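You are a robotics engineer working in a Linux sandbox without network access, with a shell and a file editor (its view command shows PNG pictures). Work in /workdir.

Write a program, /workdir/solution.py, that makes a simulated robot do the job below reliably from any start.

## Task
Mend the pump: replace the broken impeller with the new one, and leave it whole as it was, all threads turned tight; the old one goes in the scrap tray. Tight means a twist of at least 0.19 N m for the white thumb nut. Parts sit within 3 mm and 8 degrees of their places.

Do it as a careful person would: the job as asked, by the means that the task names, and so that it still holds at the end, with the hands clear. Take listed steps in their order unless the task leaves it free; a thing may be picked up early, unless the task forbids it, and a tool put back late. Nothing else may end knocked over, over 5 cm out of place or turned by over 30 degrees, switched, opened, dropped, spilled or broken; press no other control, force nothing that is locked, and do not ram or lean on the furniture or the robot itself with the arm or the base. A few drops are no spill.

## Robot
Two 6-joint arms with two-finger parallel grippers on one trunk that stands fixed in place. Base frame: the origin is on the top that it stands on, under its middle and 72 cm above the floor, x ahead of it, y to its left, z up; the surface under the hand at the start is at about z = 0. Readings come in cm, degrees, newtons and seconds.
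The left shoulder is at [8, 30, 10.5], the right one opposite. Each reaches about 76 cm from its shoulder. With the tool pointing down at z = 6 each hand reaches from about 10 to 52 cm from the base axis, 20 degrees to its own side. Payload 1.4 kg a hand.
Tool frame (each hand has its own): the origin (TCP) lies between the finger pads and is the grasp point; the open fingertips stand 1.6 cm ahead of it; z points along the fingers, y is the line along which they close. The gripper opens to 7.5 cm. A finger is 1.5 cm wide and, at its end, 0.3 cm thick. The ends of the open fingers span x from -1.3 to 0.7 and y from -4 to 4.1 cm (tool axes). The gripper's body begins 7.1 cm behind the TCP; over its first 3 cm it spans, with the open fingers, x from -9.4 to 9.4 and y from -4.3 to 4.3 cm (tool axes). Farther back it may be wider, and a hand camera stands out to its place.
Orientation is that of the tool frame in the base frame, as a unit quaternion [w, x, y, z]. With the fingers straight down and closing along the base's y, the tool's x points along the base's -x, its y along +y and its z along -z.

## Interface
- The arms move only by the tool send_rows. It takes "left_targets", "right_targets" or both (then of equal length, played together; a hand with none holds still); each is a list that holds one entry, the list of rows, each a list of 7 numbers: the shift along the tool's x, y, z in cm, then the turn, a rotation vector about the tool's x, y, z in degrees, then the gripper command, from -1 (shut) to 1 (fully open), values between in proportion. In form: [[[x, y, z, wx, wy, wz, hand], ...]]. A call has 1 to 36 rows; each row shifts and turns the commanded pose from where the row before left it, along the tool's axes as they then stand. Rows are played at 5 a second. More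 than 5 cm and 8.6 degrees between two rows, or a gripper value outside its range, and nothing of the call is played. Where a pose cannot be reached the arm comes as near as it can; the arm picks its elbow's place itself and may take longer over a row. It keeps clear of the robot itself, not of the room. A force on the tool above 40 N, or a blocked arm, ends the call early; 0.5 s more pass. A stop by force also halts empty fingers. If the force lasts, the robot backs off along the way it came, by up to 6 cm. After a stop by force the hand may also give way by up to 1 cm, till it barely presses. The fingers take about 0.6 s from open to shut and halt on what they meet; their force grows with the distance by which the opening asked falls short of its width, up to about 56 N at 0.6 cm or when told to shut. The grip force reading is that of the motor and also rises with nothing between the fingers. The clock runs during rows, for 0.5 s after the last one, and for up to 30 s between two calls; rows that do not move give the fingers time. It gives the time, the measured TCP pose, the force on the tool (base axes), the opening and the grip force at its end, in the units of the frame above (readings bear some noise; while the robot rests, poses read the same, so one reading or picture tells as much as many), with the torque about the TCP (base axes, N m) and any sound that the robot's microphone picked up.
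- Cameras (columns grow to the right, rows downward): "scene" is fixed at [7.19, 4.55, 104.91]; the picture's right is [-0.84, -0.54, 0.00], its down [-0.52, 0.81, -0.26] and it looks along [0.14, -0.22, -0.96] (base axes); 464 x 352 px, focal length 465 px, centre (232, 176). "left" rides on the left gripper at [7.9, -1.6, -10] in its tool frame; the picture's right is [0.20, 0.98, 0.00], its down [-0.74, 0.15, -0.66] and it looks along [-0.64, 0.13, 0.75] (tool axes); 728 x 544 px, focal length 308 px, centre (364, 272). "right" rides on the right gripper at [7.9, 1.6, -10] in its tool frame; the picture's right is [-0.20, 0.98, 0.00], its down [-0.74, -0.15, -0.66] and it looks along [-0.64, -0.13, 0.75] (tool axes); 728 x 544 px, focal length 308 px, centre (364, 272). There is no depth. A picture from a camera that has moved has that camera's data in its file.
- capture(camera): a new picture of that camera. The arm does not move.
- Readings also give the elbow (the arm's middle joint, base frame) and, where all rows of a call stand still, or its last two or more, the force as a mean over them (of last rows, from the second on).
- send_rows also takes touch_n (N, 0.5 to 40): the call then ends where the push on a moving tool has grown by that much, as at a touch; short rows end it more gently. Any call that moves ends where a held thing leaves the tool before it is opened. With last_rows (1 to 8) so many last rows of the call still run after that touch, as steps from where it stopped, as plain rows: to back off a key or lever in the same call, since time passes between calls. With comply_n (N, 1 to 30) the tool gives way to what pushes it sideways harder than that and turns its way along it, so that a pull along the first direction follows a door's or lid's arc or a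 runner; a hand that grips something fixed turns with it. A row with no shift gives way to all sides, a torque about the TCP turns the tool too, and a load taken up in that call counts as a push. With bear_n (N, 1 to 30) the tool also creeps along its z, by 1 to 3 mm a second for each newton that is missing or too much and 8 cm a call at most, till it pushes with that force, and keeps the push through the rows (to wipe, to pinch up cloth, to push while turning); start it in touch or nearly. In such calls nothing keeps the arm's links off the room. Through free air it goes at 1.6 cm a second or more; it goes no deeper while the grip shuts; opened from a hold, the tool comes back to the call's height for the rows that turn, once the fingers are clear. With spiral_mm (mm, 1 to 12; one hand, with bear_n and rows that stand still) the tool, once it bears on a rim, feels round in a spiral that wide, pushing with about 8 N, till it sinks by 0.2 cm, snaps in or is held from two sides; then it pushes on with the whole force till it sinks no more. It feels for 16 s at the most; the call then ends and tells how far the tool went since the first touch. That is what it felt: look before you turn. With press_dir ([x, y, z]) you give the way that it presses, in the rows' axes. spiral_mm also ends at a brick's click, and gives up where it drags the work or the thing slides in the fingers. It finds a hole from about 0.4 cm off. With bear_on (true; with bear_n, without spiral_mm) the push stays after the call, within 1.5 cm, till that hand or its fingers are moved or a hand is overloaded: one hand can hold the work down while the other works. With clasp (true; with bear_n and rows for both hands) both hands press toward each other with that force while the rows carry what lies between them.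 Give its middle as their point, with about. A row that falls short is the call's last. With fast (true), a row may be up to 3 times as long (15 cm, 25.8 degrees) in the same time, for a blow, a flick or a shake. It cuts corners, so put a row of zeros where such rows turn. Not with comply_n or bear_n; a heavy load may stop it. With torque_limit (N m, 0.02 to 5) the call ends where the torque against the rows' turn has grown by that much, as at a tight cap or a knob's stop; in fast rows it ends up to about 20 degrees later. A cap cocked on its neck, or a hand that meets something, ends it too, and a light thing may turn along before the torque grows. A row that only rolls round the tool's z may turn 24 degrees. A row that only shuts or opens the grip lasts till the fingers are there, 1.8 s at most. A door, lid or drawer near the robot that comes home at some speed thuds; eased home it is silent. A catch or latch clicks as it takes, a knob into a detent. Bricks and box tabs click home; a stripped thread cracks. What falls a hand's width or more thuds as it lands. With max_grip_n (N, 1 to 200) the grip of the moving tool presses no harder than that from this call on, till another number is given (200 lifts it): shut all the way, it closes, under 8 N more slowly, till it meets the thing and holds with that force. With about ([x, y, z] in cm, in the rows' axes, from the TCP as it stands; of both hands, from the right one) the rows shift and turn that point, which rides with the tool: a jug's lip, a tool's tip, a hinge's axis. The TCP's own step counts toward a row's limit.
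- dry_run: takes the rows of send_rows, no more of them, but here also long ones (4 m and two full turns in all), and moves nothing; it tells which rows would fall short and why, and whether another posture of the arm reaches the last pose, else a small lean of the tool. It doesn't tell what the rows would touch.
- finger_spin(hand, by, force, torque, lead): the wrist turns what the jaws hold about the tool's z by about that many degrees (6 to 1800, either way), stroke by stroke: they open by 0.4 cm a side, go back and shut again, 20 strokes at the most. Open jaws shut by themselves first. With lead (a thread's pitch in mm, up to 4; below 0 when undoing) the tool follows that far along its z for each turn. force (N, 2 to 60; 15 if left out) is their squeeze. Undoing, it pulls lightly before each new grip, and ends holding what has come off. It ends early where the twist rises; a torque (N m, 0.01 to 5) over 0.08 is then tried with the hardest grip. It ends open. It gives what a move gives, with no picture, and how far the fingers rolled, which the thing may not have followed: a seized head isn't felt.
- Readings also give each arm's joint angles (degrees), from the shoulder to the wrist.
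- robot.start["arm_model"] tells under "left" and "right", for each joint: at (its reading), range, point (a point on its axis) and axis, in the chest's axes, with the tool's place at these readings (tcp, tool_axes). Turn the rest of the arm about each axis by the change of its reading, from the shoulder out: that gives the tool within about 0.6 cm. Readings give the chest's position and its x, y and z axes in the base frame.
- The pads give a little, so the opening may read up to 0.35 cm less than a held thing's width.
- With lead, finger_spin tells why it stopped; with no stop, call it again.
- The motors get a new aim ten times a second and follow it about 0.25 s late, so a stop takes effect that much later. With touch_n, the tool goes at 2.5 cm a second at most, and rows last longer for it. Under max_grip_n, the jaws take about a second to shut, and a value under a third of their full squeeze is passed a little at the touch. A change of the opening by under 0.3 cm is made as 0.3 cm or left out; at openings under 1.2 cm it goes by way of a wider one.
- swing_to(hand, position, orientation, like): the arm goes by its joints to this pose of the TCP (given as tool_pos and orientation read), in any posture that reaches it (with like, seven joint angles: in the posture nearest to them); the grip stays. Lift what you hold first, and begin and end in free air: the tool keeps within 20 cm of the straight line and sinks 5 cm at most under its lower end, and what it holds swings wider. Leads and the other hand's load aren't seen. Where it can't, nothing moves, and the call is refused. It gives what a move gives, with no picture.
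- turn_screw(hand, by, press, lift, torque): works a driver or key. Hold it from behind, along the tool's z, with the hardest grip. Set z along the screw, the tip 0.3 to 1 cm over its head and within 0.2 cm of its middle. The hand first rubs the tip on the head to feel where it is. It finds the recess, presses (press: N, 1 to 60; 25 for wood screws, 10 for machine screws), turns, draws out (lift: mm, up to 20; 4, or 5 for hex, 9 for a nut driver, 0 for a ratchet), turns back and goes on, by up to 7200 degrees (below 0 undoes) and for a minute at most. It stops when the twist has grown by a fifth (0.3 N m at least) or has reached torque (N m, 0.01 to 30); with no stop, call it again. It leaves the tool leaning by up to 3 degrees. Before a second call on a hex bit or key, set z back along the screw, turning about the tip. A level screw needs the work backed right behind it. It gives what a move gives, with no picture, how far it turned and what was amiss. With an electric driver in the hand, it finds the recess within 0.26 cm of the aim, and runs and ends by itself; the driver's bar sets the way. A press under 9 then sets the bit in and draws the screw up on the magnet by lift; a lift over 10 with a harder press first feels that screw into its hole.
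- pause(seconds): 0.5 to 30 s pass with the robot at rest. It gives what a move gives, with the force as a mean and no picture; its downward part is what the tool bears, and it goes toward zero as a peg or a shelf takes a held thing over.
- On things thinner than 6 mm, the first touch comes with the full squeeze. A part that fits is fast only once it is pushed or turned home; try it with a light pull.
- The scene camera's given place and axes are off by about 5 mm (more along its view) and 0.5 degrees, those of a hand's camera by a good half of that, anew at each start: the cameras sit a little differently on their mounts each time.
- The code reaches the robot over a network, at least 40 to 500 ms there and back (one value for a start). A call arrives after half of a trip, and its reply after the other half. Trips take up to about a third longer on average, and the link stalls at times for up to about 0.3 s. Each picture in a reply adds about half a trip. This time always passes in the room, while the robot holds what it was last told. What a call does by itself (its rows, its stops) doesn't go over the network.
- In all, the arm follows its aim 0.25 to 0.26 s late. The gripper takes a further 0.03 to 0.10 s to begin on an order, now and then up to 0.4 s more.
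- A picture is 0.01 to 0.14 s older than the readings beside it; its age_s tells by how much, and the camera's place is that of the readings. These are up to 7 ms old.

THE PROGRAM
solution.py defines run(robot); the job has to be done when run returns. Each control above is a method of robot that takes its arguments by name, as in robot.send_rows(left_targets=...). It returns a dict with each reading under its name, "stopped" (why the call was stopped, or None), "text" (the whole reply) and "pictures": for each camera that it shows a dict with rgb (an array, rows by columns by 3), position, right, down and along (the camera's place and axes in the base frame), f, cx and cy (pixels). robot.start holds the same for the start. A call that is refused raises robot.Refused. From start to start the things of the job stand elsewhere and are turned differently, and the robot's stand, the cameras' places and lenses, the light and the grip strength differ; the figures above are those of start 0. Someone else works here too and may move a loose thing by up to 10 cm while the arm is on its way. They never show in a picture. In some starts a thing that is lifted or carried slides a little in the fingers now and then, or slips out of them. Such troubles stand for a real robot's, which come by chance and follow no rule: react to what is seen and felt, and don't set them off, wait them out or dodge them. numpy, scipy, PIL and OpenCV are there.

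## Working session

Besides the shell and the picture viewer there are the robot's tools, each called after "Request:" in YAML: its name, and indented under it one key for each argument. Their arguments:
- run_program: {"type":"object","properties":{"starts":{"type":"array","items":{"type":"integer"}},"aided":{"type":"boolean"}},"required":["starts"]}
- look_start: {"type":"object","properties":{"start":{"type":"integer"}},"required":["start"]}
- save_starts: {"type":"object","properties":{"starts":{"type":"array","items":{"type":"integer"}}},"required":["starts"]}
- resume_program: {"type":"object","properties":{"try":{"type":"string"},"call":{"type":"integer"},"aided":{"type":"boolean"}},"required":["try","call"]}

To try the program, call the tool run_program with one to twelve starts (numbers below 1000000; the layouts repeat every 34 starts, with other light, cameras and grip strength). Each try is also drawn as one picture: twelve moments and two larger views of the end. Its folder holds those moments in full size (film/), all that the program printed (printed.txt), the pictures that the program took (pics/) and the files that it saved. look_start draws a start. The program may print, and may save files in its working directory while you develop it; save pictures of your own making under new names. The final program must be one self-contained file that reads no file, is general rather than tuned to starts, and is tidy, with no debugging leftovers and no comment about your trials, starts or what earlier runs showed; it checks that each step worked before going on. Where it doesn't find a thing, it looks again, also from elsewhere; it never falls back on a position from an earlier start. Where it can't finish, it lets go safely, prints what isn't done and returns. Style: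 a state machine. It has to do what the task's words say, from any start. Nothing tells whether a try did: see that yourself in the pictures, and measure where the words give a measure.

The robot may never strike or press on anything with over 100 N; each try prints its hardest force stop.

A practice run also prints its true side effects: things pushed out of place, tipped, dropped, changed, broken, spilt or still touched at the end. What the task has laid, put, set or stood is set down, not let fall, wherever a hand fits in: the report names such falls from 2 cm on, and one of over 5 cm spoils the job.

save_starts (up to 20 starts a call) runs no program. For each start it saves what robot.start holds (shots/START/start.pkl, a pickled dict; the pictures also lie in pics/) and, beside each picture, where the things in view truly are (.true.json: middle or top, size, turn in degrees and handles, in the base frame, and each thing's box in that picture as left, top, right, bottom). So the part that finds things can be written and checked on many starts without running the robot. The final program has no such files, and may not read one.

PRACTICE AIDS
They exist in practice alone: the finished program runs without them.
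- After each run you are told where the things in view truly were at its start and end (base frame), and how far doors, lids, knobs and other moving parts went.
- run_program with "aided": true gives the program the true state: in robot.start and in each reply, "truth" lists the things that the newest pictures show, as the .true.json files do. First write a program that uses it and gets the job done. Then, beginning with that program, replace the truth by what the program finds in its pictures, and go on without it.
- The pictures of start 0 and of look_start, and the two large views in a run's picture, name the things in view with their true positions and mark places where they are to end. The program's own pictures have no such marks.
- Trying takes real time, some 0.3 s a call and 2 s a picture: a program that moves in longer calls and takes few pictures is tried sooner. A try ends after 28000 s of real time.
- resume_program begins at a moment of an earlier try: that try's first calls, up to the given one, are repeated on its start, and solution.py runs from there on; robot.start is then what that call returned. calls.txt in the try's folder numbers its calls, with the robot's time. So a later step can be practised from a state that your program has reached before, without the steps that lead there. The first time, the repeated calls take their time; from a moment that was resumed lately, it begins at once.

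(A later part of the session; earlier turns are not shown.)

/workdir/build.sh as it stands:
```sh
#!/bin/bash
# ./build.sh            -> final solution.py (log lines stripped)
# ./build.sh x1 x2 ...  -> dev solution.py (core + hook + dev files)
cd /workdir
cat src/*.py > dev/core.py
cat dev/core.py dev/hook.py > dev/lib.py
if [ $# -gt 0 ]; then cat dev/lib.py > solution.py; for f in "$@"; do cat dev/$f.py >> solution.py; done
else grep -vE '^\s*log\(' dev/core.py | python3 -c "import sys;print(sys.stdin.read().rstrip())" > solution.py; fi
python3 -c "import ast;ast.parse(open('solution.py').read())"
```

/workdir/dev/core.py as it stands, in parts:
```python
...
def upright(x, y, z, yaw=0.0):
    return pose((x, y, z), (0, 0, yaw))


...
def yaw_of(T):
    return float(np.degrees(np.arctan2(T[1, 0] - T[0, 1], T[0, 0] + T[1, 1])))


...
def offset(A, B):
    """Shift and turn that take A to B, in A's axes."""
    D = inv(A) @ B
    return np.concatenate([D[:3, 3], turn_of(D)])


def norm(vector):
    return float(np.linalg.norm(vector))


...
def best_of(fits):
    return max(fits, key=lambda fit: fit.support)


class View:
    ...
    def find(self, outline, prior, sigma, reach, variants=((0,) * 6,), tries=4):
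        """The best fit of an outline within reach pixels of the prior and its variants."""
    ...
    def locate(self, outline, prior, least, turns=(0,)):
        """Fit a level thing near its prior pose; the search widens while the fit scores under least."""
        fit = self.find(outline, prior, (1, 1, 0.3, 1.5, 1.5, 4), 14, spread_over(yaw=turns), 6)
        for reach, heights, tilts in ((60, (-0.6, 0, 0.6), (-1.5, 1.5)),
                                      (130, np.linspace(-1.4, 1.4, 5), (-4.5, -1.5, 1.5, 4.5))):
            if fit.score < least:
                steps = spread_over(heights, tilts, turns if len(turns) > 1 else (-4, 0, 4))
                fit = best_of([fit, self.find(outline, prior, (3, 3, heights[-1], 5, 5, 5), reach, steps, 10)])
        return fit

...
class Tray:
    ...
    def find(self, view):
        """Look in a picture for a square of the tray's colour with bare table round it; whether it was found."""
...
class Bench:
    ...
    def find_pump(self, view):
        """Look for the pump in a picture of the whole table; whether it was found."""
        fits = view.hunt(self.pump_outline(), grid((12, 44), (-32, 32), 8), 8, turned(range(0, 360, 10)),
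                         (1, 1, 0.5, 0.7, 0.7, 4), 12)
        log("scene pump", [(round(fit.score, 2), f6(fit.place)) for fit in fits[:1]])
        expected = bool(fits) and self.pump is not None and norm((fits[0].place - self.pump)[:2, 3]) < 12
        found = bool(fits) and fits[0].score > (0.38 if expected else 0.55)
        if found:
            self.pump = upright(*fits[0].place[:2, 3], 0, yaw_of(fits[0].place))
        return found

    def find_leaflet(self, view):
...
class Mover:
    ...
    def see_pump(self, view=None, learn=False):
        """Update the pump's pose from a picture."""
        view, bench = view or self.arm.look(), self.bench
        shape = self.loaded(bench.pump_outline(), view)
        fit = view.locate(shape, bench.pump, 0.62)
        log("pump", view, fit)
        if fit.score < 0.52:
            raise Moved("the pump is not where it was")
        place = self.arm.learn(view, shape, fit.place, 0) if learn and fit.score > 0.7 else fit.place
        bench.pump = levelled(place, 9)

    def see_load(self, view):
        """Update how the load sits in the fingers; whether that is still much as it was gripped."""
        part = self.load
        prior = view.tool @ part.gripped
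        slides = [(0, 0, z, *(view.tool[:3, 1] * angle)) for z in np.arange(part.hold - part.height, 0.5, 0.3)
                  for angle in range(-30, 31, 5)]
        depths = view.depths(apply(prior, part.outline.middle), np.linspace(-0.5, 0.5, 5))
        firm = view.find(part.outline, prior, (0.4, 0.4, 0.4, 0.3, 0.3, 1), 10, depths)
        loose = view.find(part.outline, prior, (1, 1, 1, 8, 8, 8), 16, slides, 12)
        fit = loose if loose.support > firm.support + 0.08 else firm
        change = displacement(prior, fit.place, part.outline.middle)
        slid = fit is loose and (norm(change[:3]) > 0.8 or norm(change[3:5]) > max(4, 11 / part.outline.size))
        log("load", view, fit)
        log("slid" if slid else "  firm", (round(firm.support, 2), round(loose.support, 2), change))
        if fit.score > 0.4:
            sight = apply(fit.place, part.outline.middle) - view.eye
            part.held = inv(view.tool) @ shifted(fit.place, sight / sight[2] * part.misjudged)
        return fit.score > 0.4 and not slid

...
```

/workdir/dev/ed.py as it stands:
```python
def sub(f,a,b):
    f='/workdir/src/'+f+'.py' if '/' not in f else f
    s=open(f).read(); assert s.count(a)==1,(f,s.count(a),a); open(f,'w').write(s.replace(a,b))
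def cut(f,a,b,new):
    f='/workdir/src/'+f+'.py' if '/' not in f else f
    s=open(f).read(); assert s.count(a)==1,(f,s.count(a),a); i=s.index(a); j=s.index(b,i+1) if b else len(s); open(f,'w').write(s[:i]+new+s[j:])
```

View /tmp/m.png

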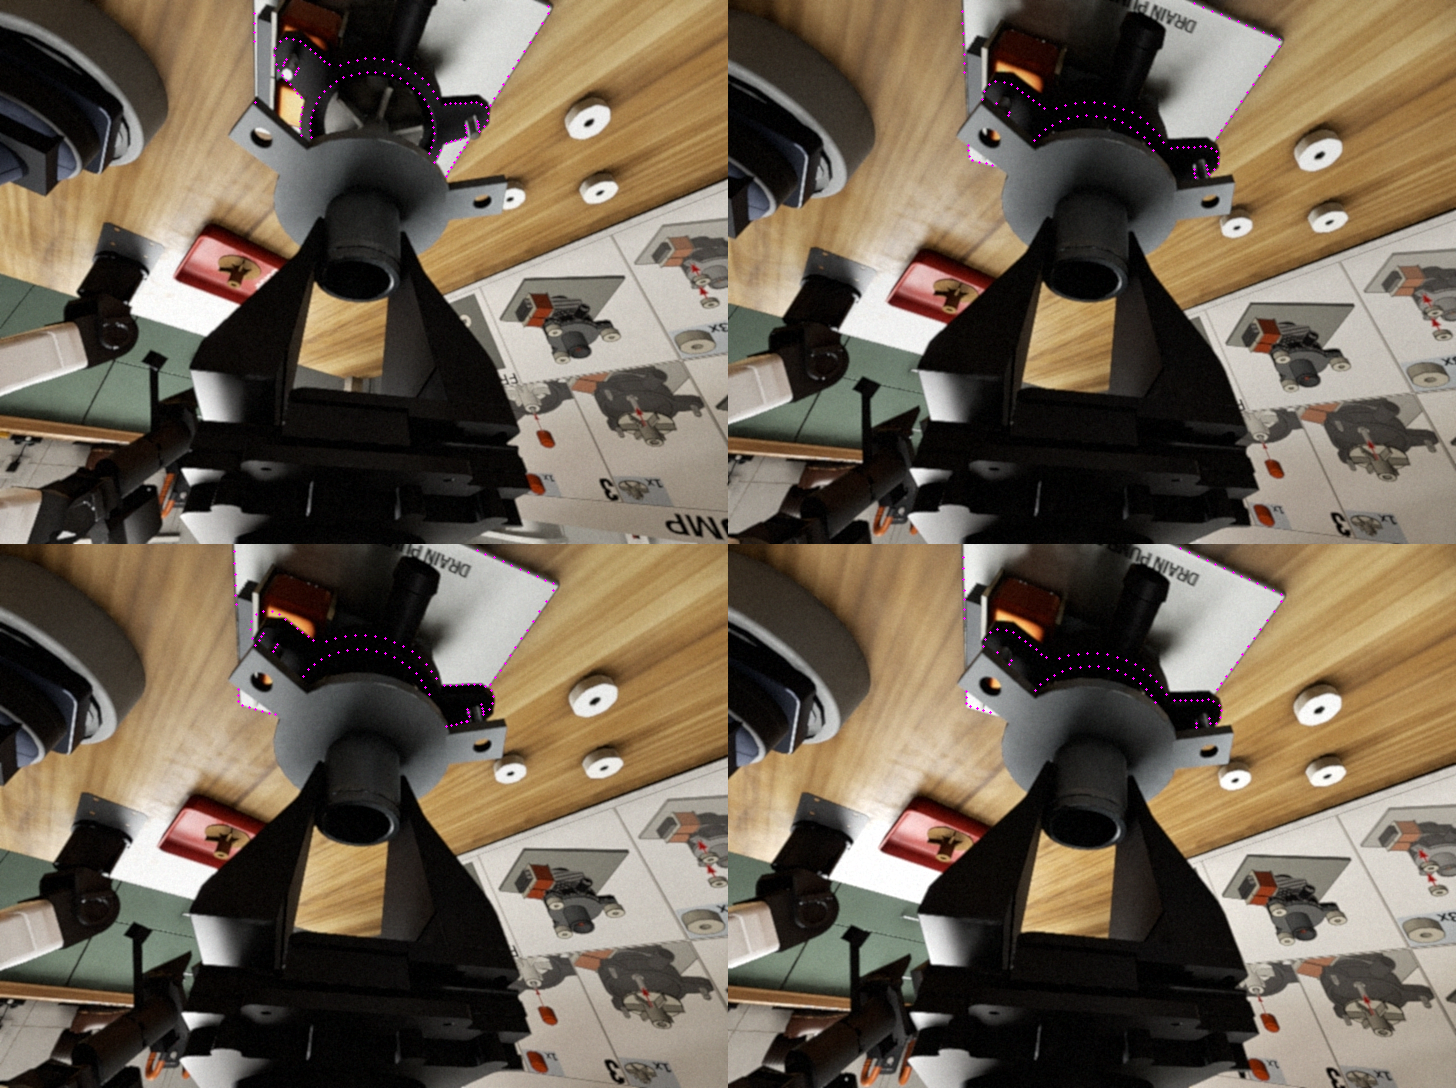

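```bash
cd /workdir && cat > /tmp/e.py <<'E'
import sys; sys.path.insert(0,'dev')
from ed import *
sub('b_vision','''                fit = best_of([fit, self.find(outline, prior, (3, 3, heights[-1], 5, 5, 5), reach, steps, 10)])
''','''                wider = self.find(outline, prior, (3, 3, heights[-1], 5, 5, 5), reach, steps, 10)
                fit = wider if wider.support > fit.support + 0.04 else fit
''')
sub('f1_mover','''        if fit.score < 0.52:
''','''        if fit.score < (0.42 if self.load and not learn else 0.52):  # close over the pump, a load shades its rim
''')
sub('e_bench','''        expected = bool(fits) and self.pump is not None and norm((fits[0].place - self.pump)[:2, 3]) < 12
        found = bool(fits) and fits[0].score > (0.38 if expected else 0.55)
        if found:
            self.pump = upright(*fits[0].place[:2, 3], 0, yaw_of(fits[0].place))
        return found
''','''        for fit in fits:
            change = None if self.pump is None else offset(self.pump, fit.place)
            expected = change is not None and norm(change[:2]) < 12 and abs(change[5]) < 45
            if fit.score > (0.38 if expected else 0.55):
                self.pump = upright(*fit.place[:2, 3], 0, yaw_of(fit.place))
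                return True
        return False
''')
E
python3 /tmp/e.py && ./build.sh xa && cd dev && python3 show.py 3 "../runs/037_start1021/v235_load.pkl:cap:50" "../runs/037_start1021/v238_load.pkl:cap:50" "../runs/037_start1021/v229_cap.pkl:cap:50" "../runs/037_start1031/v241_load.pkl:cap:50" "../runs/037_start1031/v244_load.pkl:cap:50" "../runs/037_start1031/v235_cap.pkl:cap:50" && python3 -c "
import cv2; im=cv2.imread('/tmp/m.png'); cv2.imwrite('/tmp/m.png',cv2.resize(im,None,fx=.65,fy=.65,interpolation=cv2.INTER_AREA))"; cd ..; timeout 400 python3 dev/t82.py cap 'runs/037*' | cut -c1-200
```

```text
037_start1020 mean [ 0.31  0.02 -0.55] range [0.13 0.02 0.1 ] score 0.81 sup 0.70 gain 0.02 tilt [-0.3  0.6] old mean [ 0.23  0.04 -0.48] range [0.07 0.04 0.05]
037_start1021 mean [ 0.41  0.01 -0.85] range [0.24 0.03 0.15] score 0.69 sup 0.59 gain 0.02 tilt [-1.6 -0. ] old mean [ 0.3   0.01 -0.78] range [0.33 0.08 0.24]
037_start1023 mean [ 0.28  0.03 -0.46] range [0.22 0.02 0.15] score 0.80 sup 0.68 gain 0.00 tilt [-0.3  0.9] old mean [ 0.21  0.04 -0.41] range [0.19 0.01 0.12]
037_start1026 mean [-0.01  0.   -0.44] range [0.09 0.03 0.07] score 0.81 sup 0.70 gain 0.00 tilt [-0.9 -0.5] old mean [-0.03  0.01 -0.43] range [0.07 0.03 0.05]
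037_start1028 mean [ 0.18 -0.04 -0.49] range [0.13 0.06 0.08] score 0.73 sup 0.57 gain -0.00 tilt [0.8 1.3] old mean [ 0.06 -0.05 -0.41] range [0.15 0.02 0.09]
037_start1029 mean [ 0.23  0.03 -0.56] range [0.15 0.02 0.11] score 0.78 sup 0.66 gain 0.02 tilt [-1.2 -0. ] old mean [ 0.16  0.04 -0.51] range [0.17 0.02 0.11]
037_start1031 mean [ 0.34  0.01 -0.73] range [0.23 0.04 0.18] score 0.69 sup 0.59 gain 0.01 tilt [-1.1 -0. ] old mean [ 0.19  0.04 -0.61] range [0.29 0.05 0.2 ]
037_start1033 mean [ 0.17  0.06 -0.65] range [0.16 0.11 0.12] score 0.65 sup 0.52 gain 0.05 tilt [-1.2  1.2] old mean [ 0.21  0.05 -0.68] range [0.38 0.16 0.34]
037_start1037 mean [ 0.18 -0.03 -0.73] range [0.25 0.06 0.19] score 0.67 sup 0.54 gain 0.01 tilt [0.1 0.9] old mean [ 0.12 -0.01 -0.69] range [0.36 0.15 0.25]
037_start1042 mean [ 0.09  0.04 -0.65] range [0.1  0.02 0.08] score 0.73 sup 0.59 gain 0.06 tilt [-2.1 -0.3] old mean [ 0.06  0.04 -0.63] range [0.07 0.03 0.06]
037_start1046 mean [ 0.42  0.04 -0.58] range [0.03 0.03 0.02] score 0.64 sup 0.52 gain 0.03 tilt [-0.5  1.8] old mean [ 0.29  0.02 -0.48] range [0.12 0.01 0.07]
037_start1052 mean [ 0.04  0.03 -0.55] range [0.12 0.01 0.08] score 0.78 sup 0.69 gain 0.00 tilt [-0.5  0.1] old mean [ 0.01  0.04 -0.52] range [0.12 0.01 0.08]
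```

View /tmp/m.png

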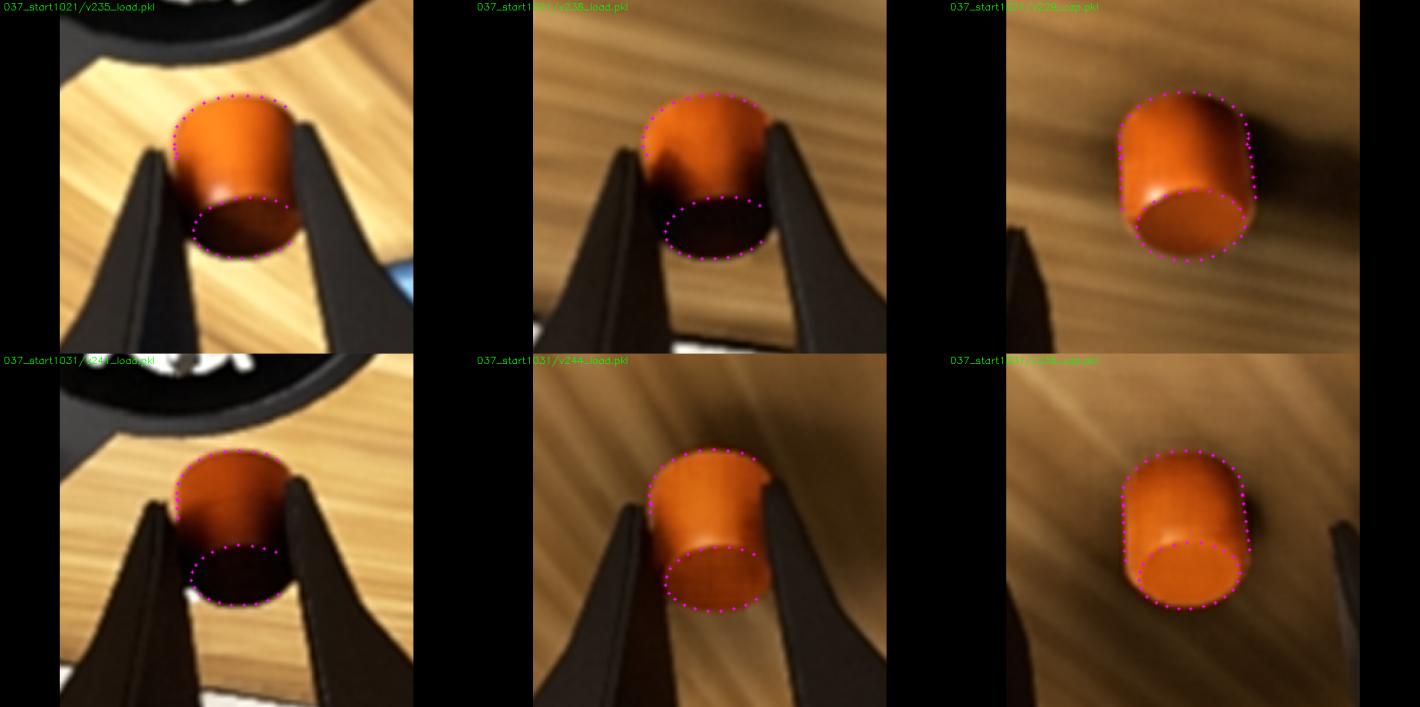

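```bash
cd /workdir && cat dev/t83.py; for d in runs/034* runs/037*; do echo "$d $(sed -n '/== fit_cap/,/== fit_cover/p' $d/log.txt | grep -E "height|sunk|righted" | sed -E 's/.*height ([-0-9.]+).*/\1/; s/.*sunk \(array\(\[([^]]*)\].*/ sunk/; s/.*righted.*/SP/' | tr '\n' ' ')"; done; echo; for d in runs/037*; do echo "$d $(sed -n '/== screw_on_nut/,$p' $d/log.txt | grep -E "height|sunk|righted" | sed -E 's/.*height ([-0-9.]+).*/\1/; s/.*sunk \(array\(\[([^]]*)\].*/ sunk/; s/.*righted.*/SP/' | tr '\n' ' ')"; done;  echo; for d in runs/037*; do echo "$d $(sed -n '/== fit_new/,/== fit_cap/p;/== fit_cover/,/== screw_on/p' $d/log.txt | grep -E "height|sunk|righted" | sed -E 's/.*height ([-0-9.]+).*/\1/; s/.*sunk \(array\(\[([^]]*)\].*/ sunk/; s/.*righted.*/SP/' | tr '\n' ' ')"; done
```

```text
from t82 import *
def model(t=0.3,R=2.9,rh=0.89,ri=0.42,v0=1.13,v1=1.05,w=0.13,H=3.0):
    s=Outline(1.5).ring((0,0,t),R,48).ring((0,0,0),R,48).solid(0,0,R-.04,0.02,t-.02)
    s.ring((0,0,H),rh,20).ring((0,0,H),ri,10).pillar(0,0,rh,1.4,H-.1,6)
    vane=Outline()
    for y in (-w,w): vane.line((1.0,y,v0),(2.8,y,v1),6)
    for p in turned(range(30,360,60)): s.join(vane,p)
    return s.solid(0,0,.85,.02,1.4)
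V=[]
for d in sorted(glob.glob('runs/034*')+glob.glob('runs/029*')):
    for g in grips(d,'fit_new_impeller')[:1]:
        for n in g[1:3]:
            v,D=loadv(f'{d}/v{n:03d}_load.pkl'); o=model(); P=D['P']
            V.append((v,v.find(o,P,(0.4,0.4,0.4,0.3,0.3,1),10,v.depths(apply(P,o.middle),np.linspace(-0.5,0.5,5))).place))
def val(k): 
    o=model(**k); return np.mean([v.refine(o,P,P,(.4,.4,.4,.5,.5,2),(2.5,2,1.5)).support for v,P in V])
k=dict(t=0.3,R=2.9,rh=0.89,ri=0.42,v0=1.13,v1=1.05,w=0.13,H=3.0); best=val(k); print(len(V),best)
for it in range(2):
  for n,st in (('t',.03),('rh',.02),('ri',.02),('v0',.04),('v1',.04),('w',.015)):
    for s in (st,-st):
        while True:
            k2=dict(k); k2[n]=round(k[n]+s,3); x=val(k2)
            if x<=best+3e-4: break
            k,best=k2,x
  print(k,best)
runs/034_start1022  sunk 0.08 -0.55 
runs/034_start1024  sunk 0.02 -0.6 
runs/034_start1029  sunk 0.74 0.75  sunk 0.83 0.15 -0.53 
runs/034_start1032  sunk 0.17 -0.59 
runs/034_start1036  sunk 0.16 -0.57 
runs/034_start1039  sunk 0.06 -0.51 
runs/034_start1042  sunk -0.04 -0.78 
runs/034_start1045  sunk 0.22 -0.41 
runs/034_start1047  sunk -0.01 -0.64 
runs/034_start1050  sunk 0.07 -0.51 
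runs/034_start1052  sunk 0.77 0.79  sunk 0.11 -0.5 
runs/034_start1053  sunk 0.15 -0.56 
runs/037_start1020  sunk 0.12 -0.36 
runs/037_start1021  sunk 0.06 -0.63 
runs/037_start1023  sunk 0.19 -0.59 
runs/037_start1026  sunk 0.12 -0.52 
runs/037_start1028  sunk 0.18 -0.39 
runs/037_start1029  sunk 0.86 0.85 SP 0.88  sunk 0.14 -0.62 
runs/037_start1031  sunk 0.13 -0.5 
runs/037_start1033  sunk -0.05 -0.78 
runs/037_start1037  sunk -0.14 -0.91 
runs/037_start1042  sunk 0.09 -0.56 
runs/037_start1046  sunk 0.0 -0.53 
runs/037_start1052  sunk 0.17 -0.49 

runs/037_start1020  sunk 0.64  sunk 0.57  sunk 0.65 
runs/037_start1021  sunk 0.67  sunk 0.54  sunk 0.63 
runs/037_start1023  sunk 0.58  sunk 0.62  sunk 0.68 
runs/037_start1026  sunk 0.52  sunk 0.65  sunk 0.59 
runs/037_start1028  sunk 0.54  sunk 0.68  sunk 0.57 
runs/037_start1029  sunk 0.52  sunk 0.55  sunk 0.6 
runs/037_start1031  sunk 0.77 0.69 SP 0.77  sunk 0.8 0.79 SP 0.81  sunk 0.61  sunk 0.63 
runs/037_start1033  sunk 0.6  sunk 0.52  sunk 0.8 0.73 SP 0.77  sunk 0.66 
runs/037_start1037  sunk 0.47  sunk 1.14 1.15 SP 1.17  sunk 0.5  sunk 0.61  sunk 0.72 0.44 SP 0.53 
runs/037_start1042  sunk 0.63  sunk 0.63  sunk 0.73 0.43 SP 0.4 
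runs/037_start1046  sunk 0.45  sunk 0.55  sunk 0.83 0.54 SP 0.53 
runs/037_start1052  sunk 0.6  sunk 0.59  sunk 0.57 

runs/037_start1020  sunk 2.97 0.35  sunk 0.61 -0.05 
runs/037_start1021  sunk 2.57 0.01  sunk 0.13 -0.07 
runs/037_start1023  sunk 2.22 -0.08  sunk -0.04 -0.07 
runs/037_start1026  sunk 2.61 -0.22  sunk 0.14 -0.04 
runs/037_start1028  sunk 2.62 -0.06  sunk 0.09 -0.13 
runs/037_start1029  sunk 2.17 -0.09  sunk -0.05 -0.07 
runs/037_start1031  sunk 2.57 -0.0  sunk 0.11 -0.08 
runs/037_start1033  sunk 2.26 -0.06  sunk 0.07 -0.01 
runs/037_start1037  sunk 2.31 0.0  sunk -0.02 -0.08 
runs/037_start1042  sunk 2.06 0.03  sunk -0.09 -0.08 
runs/037_start1046  sunk 2.81 0.4  sunk 1.35 1.38 SP 1.33  sunk 0.5 0.05 
runs/037_start1052  sunk 2.49 -0.13  sunk 0.09 -0.1 
```

```bash
cd /workdir && cat > /tmp/e.py <<'E'
import sys; sys.path.insert(0,'dev')
from ed import *
sub('f1_mover',"norm(change[:3]) > 0.8 or","norm(change[:3]) > 1.0 or")
E
python3 /tmp/e.py && ./build.sh xa && cat dev/inj.py && timeout 500 python3 dev/mock.py 0 8 | cut -c1-200; ./build.sh inj xa; cp -r src old/src_run038
```

```text
# practice only: open the fingers on purpose while carrying, to exercise the recovery
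_travel=Mover.travel; _INJ={}
def _plan(w):
    s=w.arm.robot.start; p=next(t for t in s['truth'] if 'body' in t['name'])['centre']
    key=min(PLANS,key=lambda k:norm(np.array(k)-p[:2])); _INJ['todo']=list(PLANS[key]); print('plan',key,_INJ['todo'])
def _inj_travel(self,target,rest=4):
    if 'todo' not in _INJ: _plan(self)
    p=self.load
    if p:
        inward=norm((target@p.held-self.bench.pump)[:2,3])<6.5
        outward=norm((self.arm.tool@p.held-self.bench.pump)[:2,3])<6.5
        for item in _INJ['todo']:
            name,way,dist=item
            if name==p.name and (inward if way=='in' else outward and not inward):
                _INJ['todo'].remove(item); path=self.best_route(target)
                k=int(np.argmin([abs(norm((t@p.held-self.bench.pump)[:2,3])-dist) for t in path]))
                self.arm.go(path[0],1,*path[1:k+1],p.width+1.0,1,0.0,2,shift=3.0,turn=14)
                print('DROP',item,f6(self.grip)); self.check_grip()
    return _travel(self,target,rest)
Mover.travel=_inj_travel
PLANS={(27.3,-12.8):[('thumb nut 1','out',5.4),('cover','out',14)],
(26.1,-7.8):[('thumb nut 2','out',8),('cap','out',0)],
(25.0,-5.0):[('thumb nut 3','out',11),('old impeller','out',14)],
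(21.5,-5.2):[('cover','out',4)],
(25.9,-4.2):[('new impeller','in',3),('thumb nut 2','in',3)],
(29.8,-14.3):[('cap','in',2.5),('thumb nut 1','out',14)],
(20.9,-7.8):[('cover','in',9),('thumb nut 3','out',7)],
(24.1,19.6):[('old impeller','out',6),('thumb nut 1','out',9)],
(35.1,18.8):[('cap','out',6),('new impeller','in',9)],
(18.2,-6.4):[('thumb nut 1','out',12),('thumb nut 2','out',12),('cap','out',12)],
(27.0,-11.5):[('cover','out',0),('cap','in',9)],
(35.8,-16.1):[('old impeller','out',0),('thumb nut 3','in',8)]}
0 sim 1083s calls 444 cpu 21s apart 1.2 shelf 3.0 The pump is mended. |  []  [] []
8 sim 1087s calls 445 cpu 25s apart 2.5 shelf 2.7 The pump is mended. |  []  [] []
```

Request:
run_program:
  starts: [467,469,470,471,473,415,462,450,459,443,455,475]
  aided: true

```text
start 467: the program ran to its end; ended at 2281 s after 685 calls; force stops 0; side effects: none; picture: runs/038_start467/film.png
truly, at the start (base frame, cm): drain pump body middle [27.3, -12.8, 5.2], turned -90.0 degrees; new impeller middle [24.1, 13.9, 1.9], turned -106.0 degrees; grey pump cover middle [28.4, -12.8, 10.0], turned -90.0 degrees; white thumb nut middle [32.7, -12.8, 9.2], turned -90.0 degrees; white thumb nut middle [24.6, -8.1, 9.2], turned -90.0 degrees; white thumb nut middle [24.7, -17.5, 9.2], turned -90.0 degrees; scrap tray top [22.3, -40.5, 0.4], turned -60.0 degrees; blue spares tray middle [24.1, 13.9, 0.6], turned -106.0 degrees; scrap tray middle [22.3, -40.5, 1.3], turned -60.0 degrees; pump leaflet middle [59.7, -13.1, 13.3], turned -94.0 degrees
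truly, at the end (base frame, cm): drain pump body middle [27.2, -12.7, 5.2], turned -88.0 degrees; grey pump cover middle [28.4, -12.6, 10.0], turned -88.0 degrees; white thumb nut middle [53.7, 16.1, 1.3], turned 56.0 degrees; white thumb nut middle [41.3, -11.2, 0.8], turned -126.0 degrees; white thumb nut middle [34.2, 1.8, 0.8], turned 172.0 degrees; broken impeller middle [21.9, -39.3, 1.9], turned -98.0 degrees; scrap tray top [22.3, -40.5, 0.4], turned -60.0 degrees; scrap tray middle [22.3, -40.5, 1.3], turned -60.0 degrees; blue spares tray middle [24.1, 13.9, 0.6], turned -106.0 degrees; pump leaflet middle [59.7, -13.1, 13.3], turned -94.0 degrees
plan (27.3, -12.8) [('thumb nut 1', 'out', 5.4), ('cover', 'out', 14)]
DROP ('thumb nut 1', 'out', 5.4) (32.25 -12.33 13.65 | 0.2 0.8 34.0)
take_off_nut: the thumb nut 1 slipped out of the fingers
put_in_order: the thumb nut 1 is not to be found
put_in_order: the thumb nut 1 is not to be found
DROP ('cover', 'out', 14) (35.77 -23.64 13.44 | -0.4 0.1 12.0)
take_off_cover: the cover slipped out of the fingers
fit_cap: the cap is not where it was
screw_on_nut: the fingers did not get the thumb nut 1
put_in_order: the fingers did not get the thumb nut 1
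put_in_order: the left arm was stopped: stopped in row 9 (left hand): the arm was blocked (forearm on something outside); the commanded pose is now the measured one
put_in_order: the thumb nut 1 is not to be found
put_in_order: the fingers did not get the thumb nut 1
put_in_order: the thumb nut 1 is not to be found
screw_on_nut: the fingers do not get at the thumb nut 1
Stopped at screw_on_nut. Not done: thumb nut 1, thumb nut 2, thumb nut 3.

start 469: the program ran to its end; ended at 1988 s after 676 calls; force stops 0; side effects: none; picture: runs/038_start469/film.png
truly, at the start (base frame, cm): drain pump body middle [26.1, -7.8, 5.2], turned -44.0 degrees; new impeller middle [26.2, 24.4, 1.9], turned -97.0 degrees; grey pump cover middle [26.9, -7.0, 10.0], turned -44.0 degrees; orange shaft cap middle [26.1, -7.8, 10.3], turned -44.0 degrees; white thumb nut middle [29.8, -3.9, 9.2], turned -44.0 degrees; white thumb nut middle [20.9, -6.5, 9.2], turned -44.0 degrees; white thumb nut middle [27.6, -12.9, 9.2], turned -44.0 degrees; scrap tray top [22.9, -31.5, 0.4], turned -97.0 degrees; blue spares tray middle [26.2, 24.4, 0.6], turned -97.0 degrees; scrap tray middle [22.9, -31.5, 1.3], turned -97.0 degrees; pump leaflet middle [59.2, -4.9, 13.3], turned -90.0 degrees
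truly, at the end (base frame, cm): drain pump body middle [26.0, -7.8, 5.2], turned -43.0 degrees; new impeller middle [23.4, -31.4, 1.9], turned -129.0 degrees; grey pump cover middle [26.7, -7.0, 10.0], turned -43.0 degrees; orange shaft cap middle [26.0, -7.8, 10.3], turned -154.0 degrees; white thumb nut middle [29.6, -3.8, 9.2], turned -77.0 degrees; white thumb nut middle [20.7, -6.5, 9.2], turned -42.0 degrees; white thumb nut middle [27.5, -12.9, 9.2], turned -99.0 degrees; scrap tray top [22.9, -31.5, 0.4], turned -97.0 degrees; scrap tray middle [22.9, -31.5, 1.3], turned -97.0 degrees; blue spares tray middle [26.2, 24.4, 0.6], turned -97.0 degrees
plan (26.1, -7.8) [('thumb nut 2', 'out', 8), ('cap', 'out', 0)]
DROP ('thumb nut 2', 'out', 8) (22.39 0.44 13.80 | 0.8 0.0 55.0)
take_off_nut: the thumb nut 2 slipped out of the fingers
DROP ('cap', 'out', 0) (26.53 -7.34 13.42 | 0.4 -0.4 48.1)
take_off_cap: the cap slipped out of the fingers
put_in_order: the fingers did not get the cap
put_in_order: the cap is not where it was
scrap_old_impeller: the fingers did not get the old impeller
fit_new_impeller: the new impeller is not where it was
put_in_order: the new impeller is not where it was
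fit_cap: the fingers did not get the cap
fit_cap: the fingers did not get the cap
The pump is mended.

start 470: the program ran to its end; ended at 1467 s after 522 calls; force stops 0; side effects: none; picture: runs/038_start470/film.png
truly, at the start (base frame, cm): drain pump body middle [25.0, -5.0, 5.2], turned -42.0 degrees; new impeller middle [25.5, 24.4, 1.9], turned -86.0 degrees; grey pump cover middle [25.7, -4.2, 10.0], turned -42.0 degrees; orange shaft cap middle [25.0, -5.0, 10.3], turned -42.0 degrees; white thumb nut middle [28.6, -1.0, 9.2], turned -42.0 degrees; white thumb nut middle [19.7, -3.9, 9.2], turned -42.0 degrees; white thumb nut middle [26.6, -10.2, 9.2], turned -42.0 degrees; broken impeller middle [25.0, -5.0, 8.0], turned -42.0 degrees; scrap tray top [24.5, -29.4, 0.4], turned -77.0 degrees; blue spares tray middle [25.5, 24.4, 0.6], turned -86.0 degrees; scrap tray middle [24.5, -29.4, 1.3], turned -77.0 degrees; pump leaflet middle [59.6, -4.2, 13.3], turned -92.0 degrees
truly, at the end (base frame, cm): drain pump body middle [24.9, -5.1, 5.2], turned -42.0 degrees; new impeller middle [24.9, -5.1, 8.0], turned -102.0 degrees; grey pump cover middle [25.6, -4.3, 10.0], turned -42.0 degrees; orange shaft cap middle [24.9, -5.1, 10.3], turned -44.0 degrees; white thumb nut middle [28.5, -1.1, 9.2], turned -75.0 degrees; white thumb nut middle [19.6, -3.9, 9.2], turned -66.0 degrees; white thumb nut middle [26.6, -10.2, 9.2], turned -75.0 degrees; broken impeller middle [25.3, -29.2, 1.9], turned 175.0 degrees; scrap tray top [24.5, -29.5, 0.4], turned -77.0 degrees; scrap tray middle [24.5, -29.5, 1.3], turned -77.0 degrees; blue spares tray middle [25.5, 24.4, 0.6], turned -86.0 degrees
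plan (25.0, -5.0) [('thumb nut 3', 'out', 11), ('old impeller', 'out', 14)]
DROP ('thumb nut 3', 'out', 11) (29.17 5.75 13.90 | 0.5 -0.3 23.7)
take_off_nut: the thumb nut 3 slipped out of the fingers
DROP ('old impeller', 'out', 14) (28.58 -19.29 12.95 | -0.1 0.1 47.0)
scrap_old_impeller: the old impeller slipped out of the fingers
The pump is mended.

start 471: the program ran to its end; ended at 1284 s after 501 calls; force stops 0; side effects: none; picture: runs/038_start471/film.png
truly, at the start (base frame, cm): drain pump body middle [21.5, -5.2, 5.2], turned -83.0 degrees; new impeller middle [23.4, 23.0, 1.9], turned -118.0 degrees; grey pump cover middle [22.6, -5.1, 10.0], turned -83.0 degrees; orange shaft cap middle [21.5, -5.2, 10.3], turned -83.0 degrees; white thumb nut middle [26.8, -4.6, 9.2], turned -83.0 degrees; white thumb nut middle [18.3, -0.9, 9.2], turned -83.0 degrees; white thumb nut middle [19.3, -10.2, 9.2], turned -83.0 degrees; scrap tray top [25.9, -29.1, 0.4], turned -59.0 degrees; blue spares tray middle [23.4, 23.0, 0.6], turned -118.0 degrees; scrap tray middle [25.9, -29.1, 1.3], turned -59.0 degrees; pump leaflet middle [57.3, -5.1, 13.3], turned -90.0 degrees
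truly, at the end (base frame, cm): drain pump body middle [20.8, -5.8, 5.2], turned -79.0 degrees; grey pump cover middle [20.4, -6.8, 10.0], turned 160.0 degrees; orange shaft cap middle [20.8, -5.8, 10.3], turned -83.0 degrees; white thumb nut middle [26.1, -4.8, 9.2], turned -125.0 degrees; white thumb nut middle [17.3, -1.7, 9.2], turned -110.0 degrees; white thumb nut middle [19.0, -10.8, 9.2], turned -102.0 degrees; broken impeller middle [26.4, -29.3, 1.9], turned -102.0 degrees; scrap tray top [25.9, -29.1, 0.4], turned -59.0 degrees; scrap tray middle [25.9, -29.1, 1.3], turned -59.0 degrees; blue spares tray middle [23.4, 23.0, 0.6], turned -118.0 degrees
plan (21.5, -5.2) [('cover', 'out', 4)]
DROP ('cover', 'out', 4) (25.62 -2.07 14.39 | 0.4 -0.4 65.0)
take_off_cover: the cover slipped out of the fingers
The pump is mended.

start 473: the program ran to its end; ended at 1476 s after 547 calls; force stops 0; side effects: none; picture: runs/038_start473/film.png
truly, at the start (base frame, cm): drain pump body middle [25.9, -4.2, 5.2], turned -88.0 degrees; new impeller middle [25.2, 23.3, 1.9], turned -77.0 degrees; grey pump cover middle [27.0, -4.1, 10.0], turned -88.0 degrees; orange shaft cap middle [25.9, -4.2, 10.3], turned -88.0 degrees; white thumb nut middle [31.3, -4.0, 9.2], turned -88.0 degrees; white thumb nut middle [23.1, 0.4, 9.2], turned -88.0 degrees; white thumb nut middle [23.4, -8.9, 9.2], turned -88.0 degrees; scrap tray top [24.1, -28.2, 0.4], turned -73.0 degrees; blue spares tray middle [25.2, 23.3, 0.6], turned -77.0 degrees; scrap tray middle [24.1, -28.2, 1.3], turned -73.0 degrees; pump leaflet middle [58.4, -5.2, 13.3], turned -85.0 degrees
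truly, at the end (base frame, cm): drain pump body middle [25.8, -4.2, 5.2], turned -88.0 degrees; new impeller middle [25.8, -4.2, 8.0], turned 33.0 degrees; grey pump cover middle [26.9, -4.2, 10.0], turned -88.0 degrees; orange shaft cap middle [25.8, -4.2, 10.3], turned -88.0 degrees; white thumb nut middle [31.2, -4.0, 9.2], turned -128.0 degrees; white thumb nut middle [23.0, 0.4, 9.2], turned 90.0 degrees; white thumb nut middle [23.3, -9.0, 9.2], turned -133.0 degrees; broken impeller middle [24.3, -28.3, 1.9], turned -75.0 degrees; scrap tray top [24.1, -28.2, 0.4], turned -73.0 degrees; scrap tray middle [24.1, -28.2, 1.3], turned -73.0 degrees; blue spares tray middle [25.2, 23.3, 0.6], turned -77.0 degrees
plan (25.9, -4.2) [('new impeller', 'in', 3), ('thumb nut 2', 'in', 3)]
DROP ('new impeller', 'in', 3) (28.08 -3.05 14.66 | 0.4 0.2 48.7)
fit_new_impeller: the new impeller slipped out of the fingers
DROP ('thumb nut 2', 'in', 3) (23.20 0.34 13.90 | -0.9 -0.2 68.7)
screw_on_nut: the thumb nut 2 slipped out of the fingers
The pump is mended.

start 415: the program ran to its end; ended at 1269 s after 500 calls; force stops 0; side effects: none; picture: runs/038_start415/film.png
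truly, at the start (base frame, cm): drain pump body middle [29.8, -14.3, 5.2], turned -126.0 degrees; new impeller middle [23.8, 13.0, 1.9], turned -92.0 degrees; grey pump cover middle [30.7, -14.9, 10.0], turned -126.0 degrees; white thumb nut middle [34.2, -17.5, 9.2], turned -126.0 degrees; white thumb nut middle [30.4, -8.9, 9.2], turned -126.0 degrees; white thumb nut middle [24.9, -16.4, 9.2], turned -126.0 degrees; scrap tray top [25.5, -38.6, 0.4], turned -74.0 degrees; blue spares tray middle [23.8, 13.0, 0.6], turned -92.0 degrees; scrap tray middle [25.5, -38.6, 1.3], turned -74.0 degrees; pump leaflet middle [56.5, -11.7, 13.3], turned -78.0 degrees
truly, at the end (base frame, cm): drain pump body middle [29.3, -14.4, 5.2], turned -126.0 degrees; grey pump cover middle [30.1, -15.1, 10.0], turned -126.0 degrees; orange shaft cap middle [29.3, -14.4, 10.3], turned -102.0 degrees; white thumb nut middle [33.7, -17.6, 9.2], turned -160.0 degrees; white thumb nut middle [29.9, -9.1, 9.2], turned -144.0 degrees; white thumb nut middle [24.4, -16.6, 9.2], turned -152.0 degrees; broken impeller middle [25.1, -36.6, 1.9], turned -137.0 degrees; scrap tray top [25.5, -38.6, 0.4], turned -74.0 degrees; scrap tray middle [25.5, -38.6, 1.3], turned -74.0 degrees; blue spares tray middle [23.8, 13.0, 0.6], turned -92.0 degrees; pump leaflet middle [56.5, -11.7, 13.3], turned -78.0 degrees
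plan (29.8, -14.3) [('cap', 'in', 2.5), ('thumb nut 1', 'out', 14)]
DROP ('thumb nut 1', 'out', 14) (37.35 -26.62 12.09 | -0.4 0.3 25.9)
take_off_nut: the thumb nut 1 slipped out of the fingers
DROP ('cap', 'in', 2.5) (31.17 -15.21 13.53 | 0.4 -0.2 30.3)
fit_cap: the cap slipped out of the fingers
The pump is mended.

start 462: the program ran to its end; ended at 2899 s after 565 calls; force stops 0; side effects: none; picture: runs/038_start462/film.png
truly, at the start (base frame, cm): drain pump body middle [20.9, -7.8, 5.2], turned -129.0 degrees; new impeller middle [23.9, 18.1, 1.9], turned -92.0 degrees; grey pump cover middle [21.7, -8.5, 10.0], turned -129.0 degrees; orange shaft cap middle [20.9, -7.8, 10.3], turned -129.0 degrees; white thumb nut middle [25.1, -11.2, 9.2], turned -129.0 degrees; white thumb nut middle [21.8, -2.5, 9.2], turned -129.0 degrees; white thumb nut middle [15.8, -9.7, 9.2], turned -129.0 degrees; scrap tray top [21.9, -34.4, 0.4], turned -96.0 degrees; blue spares tray middle [23.9, 18.1, 0.6], turned -92.0 degrees; scrap tray middle [21.9, -34.4, 1.3], turned -96.0 degrees; pump leaflet middle [56.6, -8.6, 13.3], turned -94.0 degrees
truly, at the end (base frame, cm): 
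plan (20.9, -7.8) [('cover', 'in', 9), ('thumb nut 3', 'out', 7)]
DROP ('thumb nut 3', 'out', 7) (25.45 -14.26 13.95 | 0.1 0.1 40.6)
take_off_nut: the thumb nut 3 slipped out of the fingers
DROP ('cover', 'in', 9) (28.88 -12.53 14.45 | 0.5 -0.4 37.5)
fit_cover: the cover slipped out of the fingers
put_in_order: the cover is not to be found
put_in_order: the cover is not to be found
put_in_order: the cover is not to be found
put_in_order: the cover is not to be found
put_in_order: the cover is not to be found
put_in_order: the cover is not to be found
Stopped at fit_cover. Not done: thumb nut 1, thumb nut 2, thumb nut 3, cover.

start 450: the program ran to its end; ended at 1486 s after 519 calls; force stops 0; side effects: none; picture: runs/038_start450/film.png
truly, at the start (base frame, cm): drain pump body middle [24.1, 19.6, 5.2], turned -26.0 degrees; new impeller middle [25.7, 44.4, 1.9], turned -100.0 degrees; grey pump cover middle [24.6, 20.6, 10.0], turned -26.0 degrees; orange shaft cap middle [24.1, 19.6, 10.3], turned -26.0 degrees; white thumb nut middle [26.5, 24.4, 9.2], turned -26.0 degrees; white thumb nut middle [18.7, 19.2, 9.2], turned -26.0 degrees; white thumb nut middle [27.2, 15.1, 9.2], turned -26.0 degrees; scrap tray top [23.9, -9.6, 0.4], turned -118.0 degrees; pump leaflet middle [59.7, 16.6, 13.3], turned -86.0 degrees; blue spares tray middle [25.7, 44.4, 0.6], turned -100.0 degrees; scrap tray middle [23.9, -9.6, 1.3], turned -118.0 degrees
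truly, at the end (base frame, cm): drain pump body middle [23.7, 19.5, 5.2], turned -26.0 degrees; grey pump cover middle [24.2, 20.5, 10.0], turned -26.0 degrees; orange shaft cap middle [23.7, 19.5, 10.3], turned -27.0 degrees; white thumb nut middle [26.1, 24.4, 9.2], turned 36.0 degrees; white thumb nut middle [18.3, 19.2, 9.2], turned -67.0 degrees; white thumb nut middle [26.7, 15.1, 9.2], turned -57.0 degrees; broken impeller middle [24.0, -9.5, 1.9], turned -68.0 degrees; scrap tray top [23.9, -9.6, 0.4], turned -118.0 degrees; blue spares tray middle [25.7, 44.4, 0.6], turned -100.0 degrees; scrap tray middle [23.9, -9.6, 1.3], turned -118.0 degrees; pump leaflet middle [59.7, 16.6, 13.3], turned -86.0 degrees
plan (24.1, 19.6) [('old impeller', 'out', 6), ('thumb nut 1', 'out', 9)]
DROP ('thumb nut 1', 'out', 9) (25.23 10.07 13.68 | 0.0 0.4 -16.6)
take_off_nut: the thumb nut 1 slipped out of the fingers
DROP ('old impeller', 'out', 6) (26.61 14.95 14.87 | 0.1 -0.0 -36.8)
scrap_old_impeller: the old impeller slipped out of the fingers
The pump is mended.

start 459: the program ran to its end; ended at 1174 s after 318 calls; force stops 1, the hardest at 65 N; side effects: none; picture: runs/038_start459/film.png
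truly, at the start (base frame, cm): drain pump body middle [35.1, 18.8, 5.2], turned -113.0 degrees; new impeller middle [25.7, 44.4, 1.9], turned -78.0 degrees; grey pump cover middle [36.1, 18.4, 10.0], turned -113.0 degrees; orange shaft cap middle [35.1, 18.8, 10.3], turned -113.0 degrees; white thumb nut middle [40.0, 16.7, 9.2], turned -113.0 degrees; white thumb nut middle [34.4, 24.2, 9.2], turned -113.0 degrees; white thumb nut middle [30.7, 15.6, 9.2], turned -113.0 degrees; scrap tray top [25.8, -9.8, 0.4], turned -115.0 degrees; blue spares tray middle [25.7, 44.4, 0.6], turned -78.0 degrees; pump leaflet middle [59.4, 13.9, 13.3], turned -94.0 degrees; scrap tray middle [25.8, -9.8, 1.3], turned -115.0 degrees
truly, at the end (base frame, cm): drain pump body middle [35.1, 19.8, 5.2], turned -113.0 degrees; new impeller middle [25.7, 44.4, 1.9], turned -78.0 degrees; grey pump cover middle [16.9, 7.1, 2.1], turned -157.0 degrees; orange shaft cap middle [31.1, 11.1, 0.8], turned 98.0 degrees; white thumb nut middle [28.3, 6.7, 0.8], turned 166.0 degrees; white thumb nut middle [37.4, 33.3, 0.8], turned -171.0 degrees; white thumb nut middle [43.6, 30.5, 0.8], turned 159.0 degrees; broken impeller middle [36.8, 41.9, 1.6], turned 64.0 degrees; scrap tray top [25.8, -9.8, 0.4], turned -115.0 degrees; blue spares tray middle [25.7, 44.4, 0.6], turned -78.0 degrees; scrap tray middle [25.8, -9.8, 1.3], turned -115.0 degrees; pump leaflet middle [59.4, 13.9, 13.3], turned -94.0 degrees
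plan (35.1, 18.8) [('cap', 'out', 6), ('new impeller', 'in', 9)]
DROP ('cap', 'out', 6) (36.11 14.06 13.33 | -0.1 -0.2 -21.9)
take_off_cap: the cap slipped out of the fingers
put_in_order: the fingers did not get the cap
put_in_order: the cap is not where it was
scrap_old_impeller: the fingers did not get the old impeller
put_in_order: the fingers did not get the old impeller
put_in_order: the fingers did not get the old impeller
put_in_order: the fingers did not get the old impeller
put_in_order: the fingers did not get the old impeller
put_in_order: the fingers did not get the old impeller
put_in_order: the fingers did not get the old impeller
Stopped at scrap_old_impeller. Not done: thumb nut 1, thumb nut 2, thumb nut 3, cover, cap, old impeller, new impeller.

start 443: the program ran to its end; ended at 1508 s after 544 calls; force stops 0; side effects: none; picture: runs/038_start443/film.png
truly, at the start (base frame, cm): drain pump body middle [18.2, -6.4, 5.2], turned -78.0 degrees; new impeller middle [24.4, 23.9, 1.9], turned -111.0 degrees; grey pump cover middle [19.3, -6.2, 10.0], turned -78.0 degrees; orange shaft cap middle [18.2, -6.4, 10.3], turned -78.0 degrees; white thumb nut middle [23.5, -5.3, 9.2], turned -78.0 degrees; white thumb nut middle [14.6, -2.4, 9.2], turned -78.0 degrees; white thumb nut middle [16.5, -11.5, 9.2], turned -78.0 degrees; broken impeller middle [18.2, -6.4, 8.0], turned -78.0 degrees; scrap tray top [22.5, -31.7, 0.4], turned -72.0 degrees; blue spares tray middle [24.4, 23.9, 0.6], turned -111.0 degrees; scrap tray middle [22.5, -31.7, 1.3], turned -72.0 degrees; pump leaflet middle [59.7, -2.0, 13.3], turned -88.0 degrees
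truly, at the end (base frame, cm): drain pump body middle [18.2, -6.3, 5.2], turned -78.0 degrees; new impeller middle [18.1, -6.3, 8.0], turned -79.0 degrees; grey pump cover middle [19.3, -6.1, 10.0], turned -79.0 degrees; orange shaft cap middle [18.2, -6.3, 10.3], turned -127.0 degrees; white thumb nut middle [23.5, -5.2, 9.2], turned -71.0 degrees; white thumb nut middle [14.6, -2.3, 9.2], turned 177.0 degrees; white thumb nut middle [16.5, -11.5, 9.2], turned -107.0 degrees; broken impeller middle [23.3, -31.6, 1.9], turned -91.0 degrees; scrap tray top [22.5, -31.7, 0.4], turned -72.0 degrees; scrap tray middle [22.5, -31.7, 1.3], turned -72.0 degrees; blue spares tray middle [24.4, 23.9, 0.6], turned -111.0 degrees
plan (18.2, -6.4) [('thumb nut 1', 'out', 12), ('thumb nut 2', 'out', 12), ('cap', 'out', 12)]
DROP ('thumb nut 1', 'out', 12) (30.79 -6.07 14.55 | 0.8 -0.2 73.3)
take_off_nut: the thumb nut 1 slipped out of the fingers
DROP ('thumb nut 2', 'out', 12) (28.91 0.71 14.60 | 0.9 -0.5 104.3)
take_off_nut: the thumb nut 2 slipped out of the fingers
DROP ('cap', 'out', 12) (31.98 -4.96 13.53 | 0.6 -0.9 44.5)
take_off_cap: the cap slipped out of the fingers
fit_cover: the cover is not where it was
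screw_on_nut: the fingers did not get the thumb nut 2
The pump is mended.

start 455: the program ran to its end; ended at 1362 s after 530 calls; force stops 0; side effects: none; picture: runs/038_start455/film.png
truly, at the start (base frame, cm): drain pump body middle [27.0, -11.5, 5.2], turned -81.0 degrees; new impeller middle [25.7, 13.4, 1.9], turned -89.0 degrees; grey pump cover middle [28.1, -11.4, 10.0], turned -81.0 degrees; orange shaft cap middle [27.0, -11.5, 10.3], turned -81.0 degrees; white thumb nut middle [32.3, -10.7, 9.2], turned -81.0 degrees; white thumb nut middle [23.6, -7.4, 9.2], turned -81.0 degrees; white thumb nut middle [25.1, -16.6, 9.2], turned -81.0 degrees; scrap tray top [23.9, -41.2, 0.4], turned -79.0 degrees; blue spares tray middle [25.7, 13.4, 0.6], turned -89.0 degrees; scrap tray middle [23.9, -41.2, 1.3], turned -79.0 degrees; pump leaflet middle [56.2, -12.2, 13.3], turned -95.0 degrees
truly, at the end (base frame, cm): drain pump body middle [27.0, -11.5, 5.2], turned -81.0 degrees; grey pump cover middle [28.1, -11.2, 10.0], turned -80.0 degrees; orange shaft cap middle [27.0, -11.5, 10.3], turned 48.0 degrees; white thumb nut middle [32.3, -10.6, 9.2], turned -117.0 degrees; white thumb nut middle [23.6, -7.3, 9.2], turned -132.0 degrees; white thumb nut middle [25.0, -16.5, 9.2], turned -115.0 degrees; broken impeller middle [23.6, -41.3, 1.9], turned -114.0 degrees; scrap tray middle [23.9, -41.2, 1.3], turned -79.0 degrees; blue spares tray middle [25.7, 13.4, 0.6], turned -89.0 degrees; pump leaflet middle [56.7, -12.2, 13.3], turned -94.0 degrees
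plan (27.0, -11.5) [('cover', 'out', 0), ('cap', 'in', 9)]
DROP ('cover', 'out', 0) (27.37 -11.32 14.51 | 0.3 -0.4 41.5)
take_off_cover: the cover slipped out of the fingers
DROP ('cap', 'in', 9) (32.73 -5.26 13.33 | -0.3 -0.0 73.5)
fit_cap: the cap slipped out of the fingers
The pump is mended.

start 475: the program ran to its end; ended at 1596 s after 603 calls; force stops 0; side effects: none; picture: runs/038_start475/film.png
truly, at the start (base frame, cm): drain pump body middle [35.8, -16.1, 5.2], turned -84.0 degrees; new impeller middle [23.3, 13.3, 1.9], turned -94.0 degrees; grey pump cover middle [36.9, -16.0, 10.0], turned -84.0 degrees; orange shaft cap middle [35.8, -16.1, 10.3], turned -84.0 degrees; white thumb nut middle [41.1, -15.6, 9.2], turned -84.0 degrees; white thumb nut middle [32.6, -11.7, 9.2], turned -84.0 degrees; white thumb nut middle [33.5, -21.0, 9.2], turned -84.0 degrees; blue spares tray middle [23.3, 13.3, 0.6], turned -94.0 degrees; pump leaflet middle [56.5, -13.6, 13.3], turned -95.0 degrees; scrap tray middle [23.1, -39.4, 1.3], turned -125.0 degrees
truly, at the end (base frame, cm): drain pump body middle [35.7, -16.0, 5.2], turned -85.0 degrees; grey pump cover middle [36.8, -15.9, 10.0], turned -84.0 degrees; orange shaft cap middle [35.7, -16.0, 10.3], turned -83.0 degrees; white thumb nut middle [41.1, -15.5, 9.2], turned -71.0 degrees; white thumb nut middle [32.6, -11.6, 9.2], turned -121.0 degrees; white thumb nut middle [33.5, -20.9, 9.2], turned 169.0 degrees; broken impeller middle [23.8, -38.1, 1.9], turned 124.0 degrees; scrap tray top [22.7, -39.4, 0.4], turned -124.0 degrees; scrap tray middle [22.7, -39.4, 1.3], turned -124.0 degrees; blue spares tray middle [23.3, 13.3, 0.6], turned -94.0 degrees; pump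 leaflet middle [56.5, -13.6, 13.3], turned -95.0 degrees
plan (35.8, -16.1) [('old impeller', 'out', 0), ('thumb nut 3', 'in', 8)]
DROP ('old impeller', 'out', 0) (36.30 -16.09 14.87 | -0.0 -0.6 24.1)
scrap_old_impeller: the old impeller slipped out of the fingers
DROP ('thumb nut 3', 'in', 8) (29.13 -18.42 14.12 | -0.5 0.2 13.6)
screw_on_nut: the thumb nut 3 slipped out of the fingers
The pump is mended.
```

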